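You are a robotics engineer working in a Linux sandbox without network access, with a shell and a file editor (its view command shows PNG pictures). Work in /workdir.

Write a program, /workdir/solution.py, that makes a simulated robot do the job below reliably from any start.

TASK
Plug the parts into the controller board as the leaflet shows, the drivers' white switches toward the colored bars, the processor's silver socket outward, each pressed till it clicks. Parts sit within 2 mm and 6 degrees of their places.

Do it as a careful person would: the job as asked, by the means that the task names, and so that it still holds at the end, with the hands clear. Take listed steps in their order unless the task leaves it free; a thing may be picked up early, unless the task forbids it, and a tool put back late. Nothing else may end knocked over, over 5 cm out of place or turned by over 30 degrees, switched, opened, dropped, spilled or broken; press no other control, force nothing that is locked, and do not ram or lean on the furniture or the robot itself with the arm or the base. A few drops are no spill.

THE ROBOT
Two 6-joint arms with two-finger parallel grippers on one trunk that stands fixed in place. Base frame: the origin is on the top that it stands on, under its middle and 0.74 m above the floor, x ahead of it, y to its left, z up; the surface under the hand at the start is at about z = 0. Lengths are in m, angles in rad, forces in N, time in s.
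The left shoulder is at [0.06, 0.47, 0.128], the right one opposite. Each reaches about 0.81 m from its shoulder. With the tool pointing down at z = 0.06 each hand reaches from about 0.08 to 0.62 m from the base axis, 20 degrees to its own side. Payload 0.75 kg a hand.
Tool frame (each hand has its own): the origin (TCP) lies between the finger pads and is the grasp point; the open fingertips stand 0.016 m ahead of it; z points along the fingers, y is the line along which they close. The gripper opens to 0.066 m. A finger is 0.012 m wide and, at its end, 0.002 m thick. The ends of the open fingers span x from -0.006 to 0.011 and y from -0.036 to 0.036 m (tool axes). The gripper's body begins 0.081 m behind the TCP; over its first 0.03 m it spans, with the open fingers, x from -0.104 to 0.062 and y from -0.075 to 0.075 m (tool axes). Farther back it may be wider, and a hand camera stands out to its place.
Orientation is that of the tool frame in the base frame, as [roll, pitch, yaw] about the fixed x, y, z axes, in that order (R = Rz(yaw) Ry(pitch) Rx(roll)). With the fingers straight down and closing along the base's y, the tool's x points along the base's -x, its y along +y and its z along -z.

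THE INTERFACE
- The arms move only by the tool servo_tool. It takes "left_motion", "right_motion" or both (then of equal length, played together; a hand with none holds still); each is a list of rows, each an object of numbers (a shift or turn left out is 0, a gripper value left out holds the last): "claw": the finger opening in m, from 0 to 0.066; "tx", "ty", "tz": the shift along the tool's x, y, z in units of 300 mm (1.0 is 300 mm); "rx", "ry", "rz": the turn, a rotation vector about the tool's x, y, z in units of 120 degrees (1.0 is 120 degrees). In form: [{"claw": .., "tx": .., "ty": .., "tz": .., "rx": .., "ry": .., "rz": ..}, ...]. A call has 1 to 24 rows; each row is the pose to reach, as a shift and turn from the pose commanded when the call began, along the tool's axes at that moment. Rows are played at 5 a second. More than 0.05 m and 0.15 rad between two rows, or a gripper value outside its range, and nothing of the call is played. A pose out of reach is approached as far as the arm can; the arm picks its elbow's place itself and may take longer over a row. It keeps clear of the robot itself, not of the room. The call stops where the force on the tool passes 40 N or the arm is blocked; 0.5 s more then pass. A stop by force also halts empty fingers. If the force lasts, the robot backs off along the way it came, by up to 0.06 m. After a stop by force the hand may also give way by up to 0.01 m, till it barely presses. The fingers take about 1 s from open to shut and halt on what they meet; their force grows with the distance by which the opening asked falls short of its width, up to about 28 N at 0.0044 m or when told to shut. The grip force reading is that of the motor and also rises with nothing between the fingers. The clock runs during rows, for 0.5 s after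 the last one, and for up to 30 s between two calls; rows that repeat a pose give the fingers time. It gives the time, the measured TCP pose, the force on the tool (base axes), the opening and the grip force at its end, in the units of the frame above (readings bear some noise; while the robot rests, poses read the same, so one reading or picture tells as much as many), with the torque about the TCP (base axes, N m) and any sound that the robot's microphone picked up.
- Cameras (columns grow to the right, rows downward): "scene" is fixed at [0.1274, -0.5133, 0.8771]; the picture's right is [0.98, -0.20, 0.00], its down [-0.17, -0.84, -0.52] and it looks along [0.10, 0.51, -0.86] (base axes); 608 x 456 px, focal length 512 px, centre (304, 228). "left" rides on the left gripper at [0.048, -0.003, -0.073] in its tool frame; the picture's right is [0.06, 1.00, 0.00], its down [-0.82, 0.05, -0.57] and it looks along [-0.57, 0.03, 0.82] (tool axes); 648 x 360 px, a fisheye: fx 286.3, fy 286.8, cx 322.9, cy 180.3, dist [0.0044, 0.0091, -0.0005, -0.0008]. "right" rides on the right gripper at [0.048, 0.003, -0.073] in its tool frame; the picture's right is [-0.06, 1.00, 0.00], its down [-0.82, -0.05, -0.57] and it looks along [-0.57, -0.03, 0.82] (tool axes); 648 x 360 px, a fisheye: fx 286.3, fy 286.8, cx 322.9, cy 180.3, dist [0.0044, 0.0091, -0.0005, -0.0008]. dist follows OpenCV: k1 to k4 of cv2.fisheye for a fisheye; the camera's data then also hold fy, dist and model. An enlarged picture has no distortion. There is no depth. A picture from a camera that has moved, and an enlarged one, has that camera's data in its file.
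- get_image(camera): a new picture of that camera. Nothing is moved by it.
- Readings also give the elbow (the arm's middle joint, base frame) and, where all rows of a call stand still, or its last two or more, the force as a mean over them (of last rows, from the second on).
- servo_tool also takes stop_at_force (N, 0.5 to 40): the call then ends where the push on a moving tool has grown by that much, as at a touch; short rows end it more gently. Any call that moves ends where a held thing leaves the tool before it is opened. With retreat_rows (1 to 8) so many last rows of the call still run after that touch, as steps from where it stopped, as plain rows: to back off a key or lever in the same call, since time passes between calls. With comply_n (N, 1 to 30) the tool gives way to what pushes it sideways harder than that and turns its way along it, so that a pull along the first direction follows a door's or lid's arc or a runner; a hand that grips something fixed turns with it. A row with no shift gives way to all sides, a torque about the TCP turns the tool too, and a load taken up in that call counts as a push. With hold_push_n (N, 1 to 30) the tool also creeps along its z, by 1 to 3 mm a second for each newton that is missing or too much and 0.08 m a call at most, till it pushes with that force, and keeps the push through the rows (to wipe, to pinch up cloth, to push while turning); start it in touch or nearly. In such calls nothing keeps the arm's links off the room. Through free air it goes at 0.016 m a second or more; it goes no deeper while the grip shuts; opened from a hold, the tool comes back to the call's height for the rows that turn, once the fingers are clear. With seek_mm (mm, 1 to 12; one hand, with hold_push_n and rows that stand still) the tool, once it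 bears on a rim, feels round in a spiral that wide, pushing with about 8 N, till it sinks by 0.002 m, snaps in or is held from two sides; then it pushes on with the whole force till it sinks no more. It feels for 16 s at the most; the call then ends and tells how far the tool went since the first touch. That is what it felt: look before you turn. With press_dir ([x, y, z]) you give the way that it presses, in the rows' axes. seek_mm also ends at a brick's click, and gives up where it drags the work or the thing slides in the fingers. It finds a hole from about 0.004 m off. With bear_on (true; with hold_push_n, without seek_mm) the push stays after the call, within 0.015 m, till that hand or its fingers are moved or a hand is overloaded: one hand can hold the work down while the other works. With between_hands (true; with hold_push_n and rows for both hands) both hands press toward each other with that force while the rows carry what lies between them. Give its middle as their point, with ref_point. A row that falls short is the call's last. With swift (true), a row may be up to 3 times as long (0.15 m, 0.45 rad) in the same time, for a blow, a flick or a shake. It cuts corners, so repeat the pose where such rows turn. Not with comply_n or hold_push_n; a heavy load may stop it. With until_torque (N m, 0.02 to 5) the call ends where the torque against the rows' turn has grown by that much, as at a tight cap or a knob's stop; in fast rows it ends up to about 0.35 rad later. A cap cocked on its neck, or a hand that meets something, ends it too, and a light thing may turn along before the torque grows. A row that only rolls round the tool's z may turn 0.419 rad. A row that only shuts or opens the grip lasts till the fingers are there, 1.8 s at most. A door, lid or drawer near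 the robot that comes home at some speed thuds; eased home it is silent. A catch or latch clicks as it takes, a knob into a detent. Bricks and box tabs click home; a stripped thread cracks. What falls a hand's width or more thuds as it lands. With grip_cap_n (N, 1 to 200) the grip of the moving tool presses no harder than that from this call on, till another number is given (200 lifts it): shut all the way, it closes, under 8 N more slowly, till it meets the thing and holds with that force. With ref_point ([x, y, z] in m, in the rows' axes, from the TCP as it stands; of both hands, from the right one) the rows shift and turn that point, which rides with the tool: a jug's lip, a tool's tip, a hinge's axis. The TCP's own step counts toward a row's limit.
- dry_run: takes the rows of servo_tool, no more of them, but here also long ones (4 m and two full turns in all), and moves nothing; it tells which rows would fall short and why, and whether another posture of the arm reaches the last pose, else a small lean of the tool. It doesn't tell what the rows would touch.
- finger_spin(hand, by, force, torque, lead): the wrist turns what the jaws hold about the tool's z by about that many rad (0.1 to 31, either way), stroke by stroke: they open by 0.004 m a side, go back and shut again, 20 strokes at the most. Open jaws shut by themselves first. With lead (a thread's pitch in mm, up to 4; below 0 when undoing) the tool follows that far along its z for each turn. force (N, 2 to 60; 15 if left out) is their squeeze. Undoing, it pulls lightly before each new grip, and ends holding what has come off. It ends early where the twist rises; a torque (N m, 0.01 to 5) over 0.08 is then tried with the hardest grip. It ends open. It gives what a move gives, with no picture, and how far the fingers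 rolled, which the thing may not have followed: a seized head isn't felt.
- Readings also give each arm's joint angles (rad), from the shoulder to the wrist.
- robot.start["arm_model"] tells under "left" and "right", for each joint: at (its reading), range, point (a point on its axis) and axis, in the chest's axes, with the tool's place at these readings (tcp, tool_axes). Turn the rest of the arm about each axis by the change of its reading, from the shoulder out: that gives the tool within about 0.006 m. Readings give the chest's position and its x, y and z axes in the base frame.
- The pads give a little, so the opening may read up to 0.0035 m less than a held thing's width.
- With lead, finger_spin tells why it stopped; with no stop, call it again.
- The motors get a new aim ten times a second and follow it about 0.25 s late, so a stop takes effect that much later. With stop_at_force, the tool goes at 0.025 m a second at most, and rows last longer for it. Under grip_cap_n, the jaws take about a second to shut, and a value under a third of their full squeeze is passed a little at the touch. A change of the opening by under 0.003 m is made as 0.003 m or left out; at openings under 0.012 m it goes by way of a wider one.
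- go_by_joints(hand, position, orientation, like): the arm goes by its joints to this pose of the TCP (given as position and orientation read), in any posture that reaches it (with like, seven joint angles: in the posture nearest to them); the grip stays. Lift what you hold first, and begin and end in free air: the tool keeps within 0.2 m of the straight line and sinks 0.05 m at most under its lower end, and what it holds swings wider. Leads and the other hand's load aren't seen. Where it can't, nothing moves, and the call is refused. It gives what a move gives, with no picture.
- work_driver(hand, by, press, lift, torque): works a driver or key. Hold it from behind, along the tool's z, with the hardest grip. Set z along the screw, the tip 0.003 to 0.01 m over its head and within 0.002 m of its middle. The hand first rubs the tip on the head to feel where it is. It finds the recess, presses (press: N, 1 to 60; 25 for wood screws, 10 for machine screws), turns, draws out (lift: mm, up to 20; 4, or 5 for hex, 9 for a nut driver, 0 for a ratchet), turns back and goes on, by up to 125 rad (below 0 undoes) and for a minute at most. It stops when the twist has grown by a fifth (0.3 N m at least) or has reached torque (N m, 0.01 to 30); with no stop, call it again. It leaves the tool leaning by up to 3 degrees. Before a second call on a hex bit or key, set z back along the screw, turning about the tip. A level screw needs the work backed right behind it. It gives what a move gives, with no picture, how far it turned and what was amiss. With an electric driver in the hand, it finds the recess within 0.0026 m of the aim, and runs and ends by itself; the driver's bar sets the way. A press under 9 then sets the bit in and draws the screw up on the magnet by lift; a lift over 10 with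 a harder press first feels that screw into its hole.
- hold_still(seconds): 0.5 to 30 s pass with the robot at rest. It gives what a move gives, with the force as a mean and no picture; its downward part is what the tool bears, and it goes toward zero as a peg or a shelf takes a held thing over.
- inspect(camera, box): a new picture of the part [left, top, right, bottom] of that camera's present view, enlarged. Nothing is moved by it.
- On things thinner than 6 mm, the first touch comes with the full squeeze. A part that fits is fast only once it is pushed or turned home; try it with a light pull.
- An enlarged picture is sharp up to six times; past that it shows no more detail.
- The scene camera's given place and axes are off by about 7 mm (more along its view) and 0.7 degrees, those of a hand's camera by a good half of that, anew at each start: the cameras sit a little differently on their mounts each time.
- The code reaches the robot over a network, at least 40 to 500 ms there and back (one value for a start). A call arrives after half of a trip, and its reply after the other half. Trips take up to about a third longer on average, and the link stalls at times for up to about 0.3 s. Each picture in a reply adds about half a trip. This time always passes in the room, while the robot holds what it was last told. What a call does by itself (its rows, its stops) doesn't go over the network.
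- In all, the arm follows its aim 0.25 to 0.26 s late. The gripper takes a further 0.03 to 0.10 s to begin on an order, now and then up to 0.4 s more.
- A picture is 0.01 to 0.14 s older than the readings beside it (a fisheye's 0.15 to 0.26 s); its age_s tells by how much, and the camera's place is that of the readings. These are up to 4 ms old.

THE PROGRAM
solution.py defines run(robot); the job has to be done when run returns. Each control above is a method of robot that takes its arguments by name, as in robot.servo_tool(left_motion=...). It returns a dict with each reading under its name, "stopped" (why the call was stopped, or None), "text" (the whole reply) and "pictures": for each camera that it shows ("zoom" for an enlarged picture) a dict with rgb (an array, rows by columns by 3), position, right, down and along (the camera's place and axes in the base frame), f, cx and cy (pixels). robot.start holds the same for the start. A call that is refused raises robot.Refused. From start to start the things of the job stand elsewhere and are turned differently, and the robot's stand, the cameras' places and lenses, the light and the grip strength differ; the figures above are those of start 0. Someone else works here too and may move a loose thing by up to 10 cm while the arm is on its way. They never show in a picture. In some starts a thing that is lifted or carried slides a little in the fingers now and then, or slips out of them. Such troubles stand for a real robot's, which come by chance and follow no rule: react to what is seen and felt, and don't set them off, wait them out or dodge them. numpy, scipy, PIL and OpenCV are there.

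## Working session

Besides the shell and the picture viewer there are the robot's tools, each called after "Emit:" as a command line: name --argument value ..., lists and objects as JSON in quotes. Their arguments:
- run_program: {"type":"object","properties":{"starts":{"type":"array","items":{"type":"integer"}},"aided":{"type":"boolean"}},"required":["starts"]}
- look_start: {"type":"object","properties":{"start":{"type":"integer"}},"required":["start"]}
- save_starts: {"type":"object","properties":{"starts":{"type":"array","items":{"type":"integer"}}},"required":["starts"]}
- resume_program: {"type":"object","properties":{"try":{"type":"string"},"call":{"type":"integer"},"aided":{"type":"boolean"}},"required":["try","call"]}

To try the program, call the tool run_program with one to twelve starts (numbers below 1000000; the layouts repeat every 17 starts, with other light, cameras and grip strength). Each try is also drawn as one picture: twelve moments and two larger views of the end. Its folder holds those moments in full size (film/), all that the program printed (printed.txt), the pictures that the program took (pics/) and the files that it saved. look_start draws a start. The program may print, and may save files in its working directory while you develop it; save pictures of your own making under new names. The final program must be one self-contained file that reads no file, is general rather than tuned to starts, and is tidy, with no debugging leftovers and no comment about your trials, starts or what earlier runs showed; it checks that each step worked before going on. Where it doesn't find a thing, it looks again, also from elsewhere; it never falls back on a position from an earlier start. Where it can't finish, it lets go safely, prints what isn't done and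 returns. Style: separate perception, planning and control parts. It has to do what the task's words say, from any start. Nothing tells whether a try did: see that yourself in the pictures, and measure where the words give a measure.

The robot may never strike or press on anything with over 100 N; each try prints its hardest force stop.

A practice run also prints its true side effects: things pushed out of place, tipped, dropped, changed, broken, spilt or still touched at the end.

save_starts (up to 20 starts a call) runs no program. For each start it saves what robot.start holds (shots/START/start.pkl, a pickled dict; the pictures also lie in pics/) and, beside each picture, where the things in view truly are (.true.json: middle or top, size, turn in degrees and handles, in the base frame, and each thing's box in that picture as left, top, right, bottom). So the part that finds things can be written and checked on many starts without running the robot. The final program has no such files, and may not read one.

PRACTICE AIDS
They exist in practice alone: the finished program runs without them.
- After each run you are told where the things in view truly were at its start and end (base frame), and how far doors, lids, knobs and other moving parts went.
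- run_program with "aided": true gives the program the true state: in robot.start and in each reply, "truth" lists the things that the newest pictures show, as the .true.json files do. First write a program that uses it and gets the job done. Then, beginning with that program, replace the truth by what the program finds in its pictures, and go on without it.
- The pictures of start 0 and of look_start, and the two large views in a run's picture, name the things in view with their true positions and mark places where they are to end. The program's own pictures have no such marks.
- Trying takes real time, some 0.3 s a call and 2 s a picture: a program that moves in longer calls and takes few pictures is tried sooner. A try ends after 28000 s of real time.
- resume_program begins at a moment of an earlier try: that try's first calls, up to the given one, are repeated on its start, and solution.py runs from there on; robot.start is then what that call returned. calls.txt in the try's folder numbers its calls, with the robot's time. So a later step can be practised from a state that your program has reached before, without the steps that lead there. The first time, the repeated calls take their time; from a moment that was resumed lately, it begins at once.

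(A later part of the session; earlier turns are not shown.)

```bash
cd /workdir && cat src/g_scene.py
```

```text
# ======================================================================================
# Perception: the board and the parts
# ======================================================================================

TABLE_COLOUR = np.array(COLOURS["table"], float)
CIRCUIT_BOARD = Shape([box("pcb", 0, 0, (PCB_TOP - 1.6, PCB_TOP + 2), 273, 163)], spacing=20)
BOARD_OUTLINE = Shape([box("plate", 0, 0, (0, PLATE_TOP), 300, 190)] + CIRCUIT_BOARD.boxes, spacing=20)


@dataclass(eq=False)
class Part:
    kind: Kind
    pose: np.ndarray
    support: float = 1.0      # how well its last picture bore it out

    @property
    def middle(self):
        return apply(self.pose, self.kind.shape.middle)

    @property
    def solid(self):
        return self.kind.shape, self.pose


class View:
    """A hand camera's picture, with what it takes to place it in the room."""

    def __init__(self, calibration, side, angles, opening, picture, gain):
        self.calibration, self.side, self.angles, self.picture, self.gain = calibration, side, angles, picture, gain
        self.fingers = fingers(opening, 0.075)

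    @property
    def camera(self):
        return self.calibration.camera(self.side, self.angles)

    def occluders(self, solids=()):
        """The fingers and these (shape, pose in the room) pairs, placed in the camera's axes."""
        to_camera = inverse(self.camera)
        return [(self.fingers, inverse(self.calibration.mounts[self.side]))] + [(s, to_camera @ p) for s, p in solids]

    def plan(self, middle, half_size, cell, solids=()):
        return PlanView(self.picture, self.camera, self.gain, middle, half_size, cell, self.occluders(solids))

    def aim_point(self, level):
        """Where the middle of the picture meets a level plane."""
        camera = self.camera
        ray = camera[:3, :3] @ unit(self.picture.rays([self.picture.width / 2, self.picture.height / 2]))
        return camera[:3, 3] + ray * (level - camera[2, 3]) / min(ray[2], -0.5)

    def in_line(self, part, point):
        """The part's pose, slid level so that its middle shows where a point does."""
        sight = point - self.camera[:3, 3]
        return shifted(part.pose, point + sight * (part.middle[2] - point[2]) / sight[2] - part.middle)

    def pixels_for(self, length, point):
        return length * self.picture.focal[0] / np.linalg.norm(point - self.camera[:3, 3])

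    def reach_for(self, length, point):
        """How far, in pixels, to seek edges that may be off by this length."""
        return np.clip(self.pixels_for(length, point), 6, 20)

    def shows_clearly(self, part, solids=()):
        corners = apply(inverse(self.camera) @ shifted(part.pose, PLATE_TOP * MM * Z), part.kind.shape.corners)
        inside = self.picture.shows(self.picture.project(corners), 6) & (corners[:, 2] > 0.02)
        return inside.all() and hidden_by(self.occluders(solids), corners).mean() < 0.15


def search_board(view, around, slide, yaws, solids=()):
    """Looks for the board within `slide` of a point."""
    plan = view.plan(around * (1, 1, 0) + PCB_TOP * MM * Z, slide + 0.19, 0.004, solids)
    matches = sorted((plan.match(PLAIN_BOARD, pose(around * (1, 1, 0), about_z(yaw)), slide) for yaw in yaws),
                     key=lambda match: -match[0])
    fit = best_of(*(fit_board(view, guess, 0.016, solids) for _, guess in matches[:4]))
    for reach in (0.012, 0.006):
        fit = best_of(fit, fit_board(view, view.camera @ fit.pose, reach, solids))
    return fit


def fit_board(view, guess, reach, solids=()):
    spread = view.calibration.spread(view.side, view.angles, guess[:3, 3], on_board=True)
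    pixels = np.clip(view.pixels_for(reach, view.aim_point(PCB_TOP * MM)), 6, 24)
    return fit_pose(view.picture, BOARD, inverse(view.camera) @ guess, pixels, np.linalg.inv(4 * spread),
                    view.occluders(solids))


def fit_resting(view, kind, guess, solids, loose=False):
    """Fits a part that lies within a few millimetres of a guess, whose height and tilt are sure unless they are loose."""
    axes = turned_twice(view.camera[:3, :3].T)
    height, tilt = (0.004, 0.25) if loose else (0.002, 0.015)
    prior = axes @ stiffness([0.01, 0.01, height], [tilt, tilt, 0.3]) @ axes.T
    backdrop = TABLE_COLOUR if gap(guess, kind.laid_flat(guess))[0] < 0.1 * MM else None
    return fit_pose(view.picture, kind.shape, inverse(view.camera) @ guess, view.reach_for(3 * MM, guess[:3, 3]),
                    prior, view.occluders(solids), backdrop)


def patches(plan, marked):
    """The marked patches that are of a part's size: the middle of each, and the share of bare table around it."""
    square = np.ones((3, 3), np.uint8)
    marked = cv2.morphologyEx(cv2.morphologyEx(np.uint8(marked), cv2.MORPH_CLOSE, square), cv2.MORPH_OPEN, square)
    _, labels, stats, _ = cv2.connectedComponentsWithStats(marked)
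    areas = stats[:, cv2.CC_STAT_AREA] * (plan.cell / MM) ** 2
    for label in np.flatnonzero((areas > 50) & (areas < 4500)):
        patch = np.uint8(labels == label)
        ring = (cv2.dilate(patch, square, iterations=int(0.014 / plan.cell)) > patch) & plan.valid
        if label and ring.any():
            yield plan.grid[patch > 0].mean(axis=0), np.mean(plan.table_cost[ring] < 0.5)


def traced(view, part, solids):
    """A grid over the part's place in the picture: its colours, the model's box there (-1: none), and if in sight."""
    shape, placed = part.kind.shape, inverse(view.camera) @ part.pose
    corners = view.picture.project(apply(placed, shape.corners))
    rim = view.pixels_for(0.004, part.middle)
    pixels = np.stack(np.meshgrid(*np.linspace(corners.min(axis=0) - rim, corners.max(axis=0) + rim, 40).T), axis=-1)
    rays = view.picture.rays(pixels).reshape(-1, 3)
    reach, which, _ = shape.cast(inverse(placed)[:3, 3], rays @ placed[:3, :3], prints=True)
    hidden = hidden_by(view.occluders(solids), rays * np.minimum(reach, 1)[:, None]).reshape(40, 40)
    return view.picture.sample(pixels) * view.gain, which.reshape(40, 40), view.picture.shows(pixels) & ~hidden


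def has_its_colour(view, part, solids):
    """Whether the picture has the part's telling colour where the part should show it, and not around it."""
    rgb, which, visible = traced(view, part, solids)
    telling = (part.kind.shape.names[which] == part.kind.colour) & visible
    around = (cv2.dilate(np.uint8(which >= 0), np.ones((5, 5), np.uint8)) == 0) & visible
    own = colour_cost(rgb, part.kind.colour)
    if part.kind is not RELAY and np.sum((colour_cost(rgb, "table") - own)[around] > 0.45) > 0.15 * around.sum():
        return False
    return telling.sum() < 10 or all(own[telling].mean() <= colour_cost(rgb[telling], name).mean() + 0.05
                                     for name in ("table", "green", "blue", "gold", "red"))


def is_gone(view, part, solids):
    """Whether the picture shows bare table over much of the part's place."""
    rgb, which, visible = traced(view, part, solids)
    inside = (which >= 0) & visible
    return np.sum(colour_cost(rgb[inside], "table") < 0.4) > 0.5 * np.sum(which >= 0)


def covers(view, solid, spot):
    """Whether a thing's outline in the picture holds a point."""
    shape, placed = solid
    eye = apply(inverse(placed), view.camera[:3, 3])
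    return shape.bars(eye, apply(inverse(placed), [spot]) - eye)[0]


def colour_matches(view, plan, spot, kind, rests, level=0.0):
    """The ways in which a part, lying at a level, may explain the colours at a spot: each with the area explained."""
    for rest in rests:
        half_turn = kind.symmetric and abs(rest[2, 2]) > 0.99
        for yaw in np.arange(0, 180 if half_turn else 360, 15) * DEG:
            placed = pose(level * Z, about_z(yaw)) @ rest
            placed = shifted(placed, (spot - apply(placed, kind.shape.middle)) * (1, 1, 0))
            area, placed = plan.match(kind.shape, placed, 0.02)
            if area > 40 * MM ** 2 and covers(view, (kind.shape, placed), spot):
                yield area, Part(kind, placed)


def likeliest(matches, count):
    """The parts of the best matches, leaving out near twins."""
    matches, parts = sorted(matches, key=lambda match: -match[0]), []
    for area, part in matches:
        is_new = all(part.kind is not other.kind or gap(part.pose, other.pose)[1] > 20 * DEG for other in parts)
        if is_new and len(parts) < count and area > 0.55 * matches[0][0]:
            parts.append(part)
    return parts


def best_part(parts):
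    return max(filter(None, parts), key=lambda part: part.support, default=None)


class Finder:
    """Brings a scene's loose parts up to date with one picture. The kinds that are sought may lie any way up, and on the board."""

    def __init__(self, scene, view, sought=()):
        self.scene, self.view, self.sought = scene, view, sought

    def update(self):
        scene, doubtful = self.scene, []
        for part in list(scene.loose):
            others = scene.solids(without=part)
            clear = self.view.shows_clearly(part, others)
            again = self.confirm(part) if clear else None
            if again:
                part.pose, part.support = again.pose, again.support
            elif is_gone(self.view, part, others) or clear and part.support == 0:
                scene.loose.remove(part)
                scene.lost.append(part)
            elif clear:
                doubtful.append(part)
        scene.loose = [part for part in scene.loose if part not in doubtful]
        self.find_on_table()
        for kind in self.sought:
            self.find_on_board(kind)
        scene.loose += [Part(part.kind, part.pose, 0.0) for part in doubtful
                        if all(np.linalg.norm(part.middle - other.middle) > 0.015 for other in scene.loose)]

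    def confirm(self, guess):
        """The part as it lies near a guess, flat on the table or propped on the board, if the picture bears it out."""
        view, kind, solids = self.view, guess.kind, self.scene.solids(without=guess)
        flat, starts = kind.laid_flat(guess.pose), [guess.pose]
        fits = [fit_resting(view, kind, guess.pose, solids)]
        if fits[0].support < 0.4:
            return None
        inward = unit((self.scene.board[:3, 3] - guess.middle) * (1, 1, 0))
        for start in [flat] + [settled(kind.shape, shifted(flat, inward * shift), self.scene.floor) for shift in (0, 3 * MM)]:
            if all(abs(start[2, 3] - other[2, 3]) > 0.5 * MM or gap_in_tilt(start, other) > 2 * DEG for other in starts):
                starts.append(view.in_line(Part(kind, start), guess.middle))
                fits.append(fit_resting(view, kind, starts[-1], solids))
        part = best_part(Part(kind, levelled(view.camera @ fit.pose, start), fit.support) for fit, start in zip(fits, starts))
        return part if part.support > 0.5 and has_its_colour(view, part, solids) else None

    def find_on_table(self):
        view, tried = self.view, []
        plan = view.plan(view.aim_point(0.008), min(0.3, 1.3 * view.camera[2, 3]), 0.002, self.scene.solids(board=CIRCUIT_BOARD))
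        marks = [(plan.table_cost > 0.55) & plan.valid] + [plan.merit(kind.colour) > 0.35 for kind in KINDS]
        for spot, bare in (patch for marked in marks for patch in patches(plan, marked)):
            known = self.scene.solids(board=CIRCUIT_BOARD)
            is_new = all(np.linalg.norm(spot - other) > 0.008 for other in tried)
            if is_new and bare > 0.25 and not any(covers(view, solid, spot) for solid in known):
                tried.append(spot)
                self._identify(spot, view.plan(spot, 0.08, 0.0016, known))

    def _identify(self, spot, plan):
        kinds = [kind for kind in KINDS if np.sum(plan.merit(kind.colour) > 0.3) * plan.cell ** 2 > 30 * MM ** 2]
        matches = [match for kind in kinds for match in
                   colour_matches(self.view, plan, spot, kind, kind.rests if kind in self.sought else [kind.usual_rest])]
        self._accept(best_part(map(self.confirm, likeliest(matches, 12 if self.sought else 6))), 0.55)

    def find_on_board(self, kind):
        view, scene = self.view, self.scene
        plan = view.plan(view.aim_point(0.018), 0.8 * view.camera[2, 3], 0.0012, [part.solid for part in scene.loose])
        plan.discount([(BOARD, scene.board)] + scene.placed_solids())
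        for spot, _ in patches(plan, plan.merit(kind.colour) > 0.4):
            if covers(view, (BOARD_OUTLINE, scene.board), spot) and not any(covers(view, part.solid, spot) for part in scene.loose):
                guesses = likeliest(colour_matches(view, plan, spot, kind, kind.rests, PCB_TOP * MM), 16)
                self._accept(best_part(map(self._tumbled, guesses)), 0.6)

    def _tumbled(self, guess):
        """The part as it has come to rest among the sockets near a guess, if the picture bears it out."""
        view, kind, solids = self.view, guess.kind, self.scene.solids()
        starts = [guess.pose, view.in_line(Part(kind, settled(kind.shape, guess.pose, self.scene.floor)), guess.middle)]
        fit = best_of(*(fit_resting(view, kind, start, solids, loose=True) for start in starts))
        part = Part(kind, view.camera @ fit.pose, fit.support)
        return part if part.support > 0.5 and has_its_colour(view, part, solids) else None

    def _accept(self, part, least_support):
        if part and part.support > least_support and self.view.shows_clearly(part, self.scene.solids()):
            self.scene.loose.append(part)


class Ground:
    """What the pictures have shown of the table top: where it is bare, and where something else is."""

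    MIDDLE, HALF_SIZE, CELL = np.array([0.36, 0, 0]), 0.722, 0.004

    def __init__(self):
        self.bare = self.seen = False
        self.edges = -0.53, 0.53      # the table's range of y, beyond which there may be walls

    def add(self, view, solids):
        plan = view.plan(self.MIDDLE, self.HALF_SIZE, self.CELL, solids)
        steep = np.linalg.norm((plan.grid - plan.eye)[..., :2], axis=-1) < 1.6 * plan.eye[2]
        self.grid = plan.grid
        self.bare = self.bare | (plan.valid & steep & (plan.table_cost < 0.4))
        self.seen = self.seen | (plan.valid & steep)
        across = self.grid[self.bare.sum(axis=1) > 25, 0, 1]
        self.edges = across.min(initial=self.edges[0]), across.max(initial=self.edges[1])

    def is_off(self, board):
        return np.any(np.abs(apply(inverse(board), self.grid))[..., :2] > (0.155, 0.1), axis=-1)


class Scene:
    """What is known of the board, the parts on it and the parts around it."""

    def __init__(self, calibration):
        self.calibration, self.ground = calibration, Ground()
        self.loose = []
        self.lost = []        # the parts that have vanished, as they were last seen
        self.placed = {}      # the slots that hold a part, with the pose of each on the board
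        self.clicked = set()

    @property
    def board(self):
        return self.calibration.board

    def placed_solids(self, without=None):
        return [(slot.kind.shape, self.board @ seat) for slot, seat in self.placed.items() if slot is not without]

    def solids(self, without=None, board=PLAIN_BOARD):
        return [(board, self.board)] + self.placed_solids() + [part.solid for part in self.loose if part is not without]

    def floor(self, points):
        """The height of the table, the board or a plugged part under each of these points."""
        above, reach = points.mean(axis=0) + 20 * Z, np.inf
        rays = points * (1, 1, 0) - above
        for shape, placed in [(PLAIN_BOARD, self.board)] + self.placed_solids():
            reach = np.minimum(reach, shape.cast(apply(inverse(placed), above), rays @ placed[:3, :3])[0])
        return above[2] * (1 - np.minimum(reach, 1))

    def take_in(self, view, sought=()):
        """Brings the loose parts and the ground up to date with a picture."""
        Finder(self, view, sought).update()
        self.ground.add(view, self.solids(board=BOARD_OUTLINE))
```

```bash
cd /workdir && cat src/h_chain.py src/i_room.py src/j_plan.py
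```

```text
# ======================================================================================
# Planning: the arm's kinematics
# ======================================================================================

POINTING_DOWN = np.diag([-1.0, 1, -1])


class Chain:
    """An arm by its angles: azimuth, upper arm's rise, elbow's bend, forearm roll, wrist pitch, hand roll."""

    FLANGE = np.array([[0, 0, 1.0], [0, 1, 0], [-1, 0, 0]])
    LOW = np.array([-2.9, 0.2, 0.2, -1.7, 0.25, -2.98])
    HIGH = np.array([2.9, 2.6, 2.8, 1.7, 2.14, 2.98])

    def __init__(self, model, chest):
        points = np.array(model["point"]) + chest
        self.shoulder = points[1]
        self.upper = np.linalg.norm(points[3] - points[1])
        self.fore = np.linalg.norm(points[5] - points[3])
        self.hand = np.linalg.norm(np.array(model["tcp"]) + chest - points[5])

    def forward(self, angles):
        upper = about_z(angles[0]) @ about_y(-angles[1])
        fore = upper @ about_y(angles[2])
        hand = fore @ about_x(angles[3]) @ about_y(angles[4]) @ about_x(angles[5])
        tip = self.shoulder + self.upper * upper[:, 0] + self.fore * fore[:, 0] + self.hand * hand[:, 0]
        return pose(tip, hand @ self.FLANGE)

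    def angles(self, tool):
        """The angles for a pose. Beyond the arm's reach the elbow's bend comes out below zero."""
        wrist = tool[:3, 3] - self.hand * tool[:3, 2] - self.shoulder
        span = np.linalg.norm(wrist)
        cosine = (span ** 2 - self.upper ** 2 - self.fore ** 2) / (2 * self.upper * self.fore)
        bend = np.arccos(max(cosine, -1)) if cosine <= 1 else -np.arccosh(cosine)
        rise = np.arcsin(wrist[2] / span) + np.arctan2(self.fore * np.sin(bend), self.upper + self.fore * np.cos(bend))
        hand = (about_z(heading(wrist)) @ about_y(bend - rise)).T @ tool[:3, :3] @ self.FLANGE.T
        return np.array([heading(wrist), rise, bend, np.arctan2(hand[1, 0], -hand[2, 0]),
                         np.arccos(np.clip(hand[0, 0], -1, 1)), np.arctan2(hand[0, 1], hand[0, 2])])

    def room(self, angles):
        """How far the joint nearest to a limit is from it."""
        return min(np.min(angles - self.LOW), np.min(self.HIGH - angles))

    def jacobian(self, angles):
        here = self.forward(angles)
        return np.stack([step_between(here, self.forward(angles + step)) for step in np.eye(6) * 1e-5], axis=1) / 1e-5


# ======================================================================================
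# Planning: room for the hand, and ways to hold the parts
# ======================================================================================

def lattice(*ranges):
    """Points about 16 mm apart that fill a box, which is given by its ranges in mm."""
    axes = [np.linspace(low, high, int(np.ceil((high - low) / 16)) + 1) for low, high in ranges]
    return np.array(list(itertools.product(*axes))) * MM


HAND_BODY = np.vstack([lattice((-104, -55), (-25, 25), (-137, -97)), lattice((40, 62), (-18, 18), (-95, -76)),
                       lattice((-30, 30), (-75, 75), (-110, -80)), lattice((-35, 35), (-35, 35), (-235, -125))[::2],
                       lattice((-18, 30), (-40, 40), (-40, -40)), lattice((-30, 25), (-48, 48), (-55, -55))])


MARGINS = np.array([11, 8, 6]) * MM       # by how much the fingers open beyond a part, the best first


@lru_cache(maxsize=None)
def finger_points(opening):
    sections = [finger_section(opening, side, back * MM) for side in (-1, 1) for back in (0, 2, 4, 7, 10, 14, 19, 25, 32, 40)]
    return np.vstack([np.linspace(section[a], section[b], 5) for section in sections for a, b in ((0, 1), (2, 3))])


class HeightMap:
    """How high things stand at each spot of the table."""

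    CELL = Ground.CELL / 2
    LEAFLET_SLOPE = 1.55

    def __init__(self, scene, without=None):
        self.origin = scene.ground.grid[0, 0, :2] - self.CELL / 2
        self.heights = np.kron(self._furniture(scene), np.ones((2, 2), np.float32))
        for chain in scene.calibration.chains.values():
            self._post(chain.shoulder, 0.125, 0.02)
            self._post(chain.shoulder, 0.065, 0.4)
        self._post(np.zeros(3), 0.055, 0.05)
        self._post(np.zeros(3), 0.035, 1.0)
        self._stamp(PLAIN_BOARD, scene.board)
        for shape, placed in scene.placed_solids(without) + [part.solid for part in scene.loose if part is not without]:
            self._stamp(shape, placed)
        self.snug = cv2.dilate(self.heights, np.ones((3, 3), np.uint8))
        self.roomy = cv2.dilate(self.heights, cv2.getStructuringElement(cv2.MORPH_ELLIPSE, (15, 15))) + 6 * MM

    def _furniture(self, scene):
        """Small unknown things count as low. Large ones rise away from the robot, as the leaning leaflet does."""
        ground = scene.ground
        flat = ground.grid[..., :2]
        taken = ~ground.bare & (ground.seen | (flat[..., 0] > 0.25)) & ground.is_off(scene.board)
        known = ([(np.zeros(3), 0.075)] + [(chain.shoulder, 0.15) for chain in scene.calibration.chains.values()]
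                 + [(part.middle, part.kind.shape.radius + 0.006) for part in scene.loose])
        for middle, radius in known:
            taken &= np.linalg.norm(flat - middle[:2], axis=-1) > radius
        square = np.ones((3, 3), np.uint8)
        taken = cv2.morphologyEx(cv2.morphologyEx(np.uint8(taken), cv2.MORPH_CLOSE, square), cv2.MORPH_OPEN, square)
        _, labels, stats, _ = cv2.connectedComponentsWithStats(taken)
        large = (stats[labels, cv2.CC_STAT_AREA] * Ground.CELL ** 2 > 0.01) & (taken > 0)
        depth = np.cumsum(large, axis=1) * Ground.CELL * large
        heights = np.clip(self.LEAFLET_SLOPE * depth, 0.02, 0.27) * (large | (taken > 0) & ground.seen)
        return np.float32(np.where((flat[..., 1] < ground.edges[0]) | (flat[..., 1] > ground.edges[1]), 1, heights))

    def _cells(self, points):
        return (points[..., :2] - self.origin) / self.CELL

    def _fill(self, outline, height):
        cells = self._cells(outline)
        low = np.clip(np.floor(cells.min(axis=0)).astype(int), 0, len(self.heights) - 1)
        high = np.maximum(np.ceil(cells.max(axis=0)).astype(int), low) + 1
        window = self.heights[low[1]:high[1], low[0]:high[0]]
        layer = np.zeros_like(window)
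        cv2.fillConvexPoly(layer, cv2.convexHull(np.int32(np.round((cells - low) * 16))), float(height), shift=4)
        np.maximum(window, layer, out=window)

    def _post(self, middle, radius, height):
        angles = np.arange(24) * 15 * DEG
        self._fill(middle[:2] + radius * np.c_[np.cos(angles), np.sin(angles)], height)

    def _stamp(self, shape, placed):
        for corners in apply(placed, shape.corners).reshape(-1, 8, 3):
            self._fill(corners, corners[:, 2].max())

    def clearance(self, points, layer):
        across, down = np.clip(np.round(self._cells(points)).astype(int), 0, len(layer) - 1).T
        return np.min(points[:, 2] - layer[down, across])

    def opening_for(self, tool, width):
        """The opening with which the fingers can come down around something of this width, or None."""
        return next((width + margin for margin in MARGINS if self.admits(tool, width + margin)), None)

    def admits(self, tool, opening):
        """Whether the hand has room at this pose, and so all the way straight down to it."""
        return (self.clearance(apply(tool, finger_points(opening)), self.snug) > 0
                and self.clearance(apply(tool, HAND_BODY), self.roomy) > 0)


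@dataclass(frozen=True, eq=False)
class Grip:
    tool: np.ndarray          # the tool's pose in the part's frame
    width: float
    cost: float
    central: bool             # whether a push from this grip goes through the middle of the pins


def pinches(axis, width, spot, cost, angles=range(0, 360, 10), short=0.0):
    """The grips that close along an axis on a spot, or short of it (all in mm), coming from these angles about the axis."""
    grips = []
    for angle, closing in itertools.product(angles, (axis, -axis)):
        approach = turn(closing, angle * DEG) @ (Y if axis[2] else -Z)
        rotation = np.c_[np.cross(closing, approach), closing, approach]
        tool = pose((np.array(spot) - short * approach) * MM - rotation @ FINGERTIP, rotation)
        grips.append(Grip(tool, width * MM, cost, np.hypot(*spot[:2]) < 5))
    return grips


@lru_cache(maxsize=None)
def grips_for(kind):
    """All grips, from every side, in which the fingers touch the part at their tips alone."""
    if kind is BLOCK:
        handles = [(Y, 13.9, (0, 0, 13.5), 0), (X, 21, (0, 0, 13.5), 0.05)]
    elif kind in (BLUE_DRIVER, GOLD_DRIVER):
        handles = [(X, 18.1, (0, 1.5, 15), 0), (Y, 21, (0, 4.5, 18), 2.5), (X, 24, (0, 0, 9.3), 2), (Y, 32, (0, 0, 9.3), 2)]
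    elif kind is PROCESSOR:
        handles = [(Y, 15.9, (-16.5, 0, 15.5), 0), (X, 21, (-20.55, 0, 16), 1), (Y, 19.7, (0, 0, 9.3), 2)]
    elif kind is RELAY:
        handles = [(X, 25.9, (0, 0, 24), 0), (Y, 25.8, (0, 0, 24), 0)]
    else:
        handles = [(X, 18, (0, 0, 11), 0), (X, 18, (0, 0, 11), 0.32, range(-60, 61, 10), 3.2), (Y, 4.6, (0, 0, 12), 0.5)]
        handles += [(Z, 19.1, (x, 0, 9.55), 4 + abs(x) / 5, (-10, 0, 10, 170, 180, 190), -1.1) for x in (-4, 0, 4)]
    return [grip for handle in handles for grip in pinches(*handle)
            if not kind.shape.holds(apply(grip.tool @ pose(MM * Z), finger_points(grip.width + 1.5 * MM)))]


def presses_for(kind):
    """The ways for both fingertips to press on a part from above."""
    top = kind.shape.high[:, 2].max() / MM
    if kind is PROCESSOR:
        crowns = [(X, 16, (10, 0, 11.3), 0), (Y, 7, (4, 0, 11.3), 1)]
    elif kind in (BLUE_DRIVER, GOLD_DRIVER):
        crowns = [(Y, 10, (0, 2, top), 0), (X, 10, (0, 1, top), 0.3)]
    else:
        crowns = [(X, 11, (0, 0, top), 0), (Y, {BLOCK: 7, RELAY: 11}.get(kind, 0), (0, 0, top), 0.5)]
    return [press for crown in crowns for press in pinches(*crown, range(-30, 31, 10))]


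# ======================================================================================
# Planning: which part goes where, by which hand, and along which way
# ======================================================================================

CARRY_HEIGHT = 0.06
SIDES = {"left": 1, "right": -1}


@dataclass(eq=False)
class Move:
    cost: float
    part: Part
    side: str
    grip: Grip
    goal: np.ndarray          # where the part is to be, in the room
    slot: Slot = None         # None: it is set down on the table, to be taken up again in a better way


@dataclass(eq=False)
class Load:
    kind: Kind
    grip: Grip
    pose: np.ndarray          # the part's pose in the tool
    support: float = 0.72     # how well its last picture bore it out

    @property
    def present_grip(self):
        return replace(self.grip, tool=inverse(self.pose))


def tilt_of(placed, upright=1):
    return np.arccos(np.clip(upright * placed[2, 2], -1, 1))


def tilt_cost(tool):
    return (tilt_of(tool, -1) / (20 * DEG)) ** 2


def seats(slot):
    return slot.kind.alike(slot.seat())


def nearest_seat(slot, placed):
    return min(seats(slot), key=lambda seat: gap(seat, placed)[1])


class Planner:
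    SET_DOWN_COST = 3.0

    def __init__(self, scene):
        self.scene, self.calibration = scene, scene.calibration

    def room(self, side, tool):
        """How far the arm is from its limits at a pose. It also has to stay off its own base, the post and the walls."""
        chain, (right, left) = self.calibration.chains[side], self.scene.ground.edges
        wrist, shoulder = (tool[:3, 3] - chain.hand * tool[:3, 2])[:2], chain.shoulder[:2]
        reach, angles = wrist - shoulder, self.calibration.angles_for(side, tool)
        nearest = shoulder + reach * np.clip(-shoulder @ reach / (reach @ reach), 0, 1)
        elbow = shoulder + chain.upper * np.cos(angles[1]) * unit(reach)
        if np.linalg.norm(reach) < 0.14 or np.linalg.norm(nearest) < 0.085 or not right + 0.055 < elbow[1] < left - 0.055:
            return -1.0
        return chain.room(angles)

    def strain(self, side, tool):
        """The cost of working at a pose, coming down on it from above."""
        room = min(self.room(side, tool), self.room(side, shifted(tool, 0.025 * Z)))
        return tilt_cost(tool) + 0.12 / (room + 0.05) if room > 0.06 else np.inf

    def holds(self, kind, placed, heights, among=None):
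        """The cost of each (side, grip) with which a hand can hold a part that is at this pose."""
        costs = {}
        for grip, sides in among.items() if among is not None else ((grip, SIDES) for grip in grips_for(kind)):
            tool = placed @ grip.tool
            if tilt_of(tool, -1) < 62 * DEG:
                strains = {(side, grip): self.strain(side, tool) for side in sides}
                opening = min(strains.values()) < np.inf and heights.opening_for(tool, grip.width)
                if opening:
                    extra = grip.cost / 2 + (grip.width + MARGINS[0] - opening) / (2 * MM)
                    costs.update((hold, cost + extra) for hold, cost in strains.items() if cost < np.inf)
        return costs

    def plugging_holds(self, kind, seat, heights):
        """As `holds`, but a camera that would see the board at a flat angle counts against a hold."""
        def slant(side, grip):
            sight = (seat @ grip.tool)[:3, :3] @ unit(FINGERTIP - self.calibration.mounts[side][:3, 3])
            return np.arccos(-sight[2])
        return {hold: cost + (slant(*hold) / (50 * DEG)) ** 4 for hold, cost in self.holds(kind, seat, heights).items()}

    def next_move(self, slots, shunned=()):
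        """The best first move toward filling one of these slots, or None."""
        parts = [part for part in self.scene.loose if any(slot.kind is part.kind for slot in slots)]
        slots, heights = [slot for slot in slots if any(slot.kind is part.kind for part in parts)], HeightMap(self.scene)
        sources = {part: {hold: cost + 3 * shunned.count((part.kind, *hold)) + 2 * (part.support == 0) for hold, cost
                          in self.holds(part.kind, part.pose, HeightMap(self.scene, part)).items()} for part in parts}
        goals = [(slot, self.scene.board @ seat, self.plugging_holds(slot.kind, self.scene.board @ seat, heights))
                 for slot in slots for seat in seats(slot)]
        moves = [Move(source[hold] + cost, part, *hold, goal, slot) for part, source in sources.items()
                 for slot, goal, ends in goals if slot.kind is part.kind for hold, cost in ends.items() if hold in source]
        best = min(moves, key=lambda move: move.cost, default=None)
        for part in sorted(parts, key=lambda part: min(sources[part].values(), default=np.inf)):
            ends = {}
            for hold, cost in (entry for slot, _, costs in goals if slot.kind is part.kind for entry in costs.items()):
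                ends[hold] = min(cost, ends.get(hold, np.inf))
            least = self.SET_DOWN_COST + min(sources[part].values(), default=np.inf) + min(ends.values(), default=np.inf)
            if least < (best.cost if best else np.inf):
                best = min(filter(None, [best, self._by_way_of_table(part, sources[part], ends)]),
                           key=lambda move: move.cost, default=None)
                if best:
                    break
        return best

    def _by_way_of_table(self, part, starts, ends):
        """The best move that sets a part down so that it can then be plugged in, or at least lies more upright."""
        kind, heights = part.kind, HeightMap(self.scene, part)
        rests = [kind.usual_rest] + (kind.rests if gap_in_tilt(part.pose, kind.usual_rest) > 100 * DEG else [])
        rests = [twin for rest in rests for twin in (kind.alike(rest) if abs(rest[2, 2]) < 0.99 else [rest])]
        spots, moves = self.free_spots(part, heights), []
        for rest in rests:
            first, second = by_grip(starts, rest), by_grip(ends, rest)
            for spot, yaw in itertools.product(spots, range(0, 360, 30)):
                placed = pose(rotation=about_z(yaw * DEG)) @ rest
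                placed = shifted(placed, (spot - apply(placed, kind.shape.middle)) * (1, 1, 0))
                there = self.holds(kind, placed, heights, first)
                if there:
                    hold = min(there, key=lambda hold: starts[hold] + there[hold])
                    onward = min((cost + ends[hold] for hold, cost in self.holds(kind, placed, heights, second).items()),
                                 default=30 + 10 * gap_in_tilt(placed, kind.usual_rest))
                    moves.append(Move(self.SET_DOWN_COST + starts[hold] + there[hold] + onward, part, *hold, placed))
        return min(moves, key=lambda move: move.cost, default=None)

    def way_to_table(self, side, load, placed):
        """The best move that sets down a part that a hand holds at this pose."""
        return self._by_way_of_table(Part(load.kind, placed), {(side, load.present_grip): 0}, {})

    def can_plug(self, side, load, seat):
        """Whether a part can still be plugged in as it now lies in the fingers."""
        distance, angle = gap(inverse(load.grip.tool), load.pose)
        tool = seat @ inverse(load.pose)
        return distance < 2 * MM and angle < 4 * DEG or (
            self.room(side, tool) > 0.03 and HeightMap(self.scene).admits(shifted(tool, 1.5 * MM * Z), load.grip.width + 5 * MM))

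    def pressing_pose(self, slot, rather):
        """The side, the pose and the opening for pressing straight down on the part that stands in a slot, or None."""
        placed, heights, options = self.scene.placed[slot], HeightMap(self.scene, slot), []
        for side, press in itertools.product(SIDES, presses_for(slot.kind)):
            tips = apply(placed @ press.tool, FINGERTIP + np.outer((-1, 1), press.width / 2 * Y))
            rotation = nearest_seat(slot, placed)[:3, :3] @ press.tool[:3, :3]
            tool = self.scene.board @ pose(np.r_[tips.mean(axis=0)[:2], tips[:, 2].max()] - rotation @ FINGERTIP, rotation)
            cost = self.strain(side, tool) + press.cost + (side != rather)
            if cost < np.inf and heights.admits(shifted(tool, -slot.kind.stroke / 2 * Z), press.width):
                options.append((cost, side, tool, press.width))
        return min(options, key=lambda option: option[0])[1:] if options else None

    def free_spots(self, part, heights, count=5):
        """Bare spots with room around them, spread out, and within easy reach of both hands where that can be."""
        grid = self.scene.ground.grid
        free = cv2.distanceTransform(np.uint8(heights.heights[::2, ::2] == 0), cv2.DIST_L2, 3) * Ground.CELL
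        reaches = [np.linalg.norm((grid - chain.shoulder)[..., :2], axis=-1) for chain in self.calibration.chains.values()]
        merit = np.minimum(free, 0.06) - np.maximum(*reaches)
        merit[(free < part.kind.shape.radius + 0.016) | (grid[..., 0] < 0.1) | ~self.scene.ground.bare] = -np.inf
        chosen = []
        while len(chosen) < count and merit.max() > -np.inf:
            chosen.append(grid.reshape(-1, 3)[merit.argmax()])
            merit[np.linalg.norm(grid - chosen[-1], axis=-1) < 0.04 * len(chosen)] = -np.inf
        return chosen

    def raised(self, side, tool, height):
        """The pose with the fingertips lifted to a height, and moved to or from the shoulder as far as the arm needs."""
        tool = shifted(tool, max(0, height - apply(tool, FINGERTIP)[2]) * Z)
        inward = unit((self.calibration.chains[side].shoulder - tool[:3, 3]) * (1, 1, 0))
        options = (shifted(tool, inward * steps * 0.004) for steps, in outward(25))
        return next((option for option in options if self.room(side, option) > 0.05), tool)

    def route(self, side, start, goal, load):
        """Joint angles to pass through between two raised poses, with these points (tool's frame) kept in the clear."""
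        chain, heights = self.calibration.chains[side], HeightMap(self.scene)
        points = np.vstack([HAND_BODY, load])
        end = self.calibration.angles_for(side, goal)

        def drawn_in(angles, radius, height):
            middle = chain.angles(pose(chain.shoulder * (1, 1, 0) + (radius, 0, height), POINTING_DOWN))
            return np.r_[angles[0], middle[1:5], angles[5]]

        def clearance(way):
            return min(heights.clearance(apply(self.calibration.tool(side, angles), points), heights.roomy)
                       for a, b in zip([start] + way, way) for angles in np.linspace(a, b, 24))

        ways = [[end]] + [[drawn_in(angles, radius, height) for angles in via] + [end]
                          for radius, height in ((0.46, 0.12), (0.36, 0.16), (0.3, 0.22))
                          for via in ([(start + end) / 2], [start], [end], [start, end])]
        enough = min(0.004, clearance([start]), heights.clearance(apply(goal, points), heights.roomy)) - 0.001
        return next((way for way in ways if clearance(way) > enough), None) or max(ways, key=clearance)

    def hiding_places(self):
        """Spots all over the table, first those where bare table borders on what is unknown."""
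        ground = self.scene.ground
        known = ground.bare | ~ground.is_off(self.scene.board)
        share = cv2.blur(np.float32(known), (30, 30))[::28, ::28].ravel()
        spots = ground.grid[::28, ::28].reshape(-1, 3)
        within = (spots[:, 0] > 0.05) & (spots[:, 0] < 0.7) & (np.abs(spots[:, 1]) < 0.6) & (share > 0.1)
        return list(spots[within][np.argsort(share[within])])

    def viewpoints(self, point, distance):
        """Poses, each with its side, from which a hand's camera sees a point clear of the fingers. The easiest first."""
        heights, options = HeightMap(self.scene), []
        for (side, chain), lean, yaw in itertools.product(self.calibration.chains.items(), (0, 15, 30), range(0, 360, 45)):
            rotation = about_z(heading(point - chain.shoulder)) @ about_y(-lean * DEG) @ about_z(yaw * DEG) @ POINTING_DOWN
            offset = self.calibration.mounts[side][:3, 3] + distance * unit(np.array([-0.2, 0, 1]))
            tool = pose(point - rotation @ offset, rotation)
            cost = self.strain(side, tool)
            if cost < np.inf and heights.admits(shifted(tool, -0.02 * Z), 0.066):
                options.append((cost, side, tool))
        return [(side, tool) for _, side, tool in sorted(options, key=lambda option: option[0])]


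def by_grip(holds, rest):
    """The sides of the holds that best suit a part in this way of lying, listed under their grips."""
    costs = {hold: cost + tilt_cost(rest @ hold[1].tool) for hold, cost in holds.items()}
    sides = {}
    for side, grip in sorted(costs, key=costs.get)[:30]:
        sides.setdefault(grip, []).append(side)
    return sides
```

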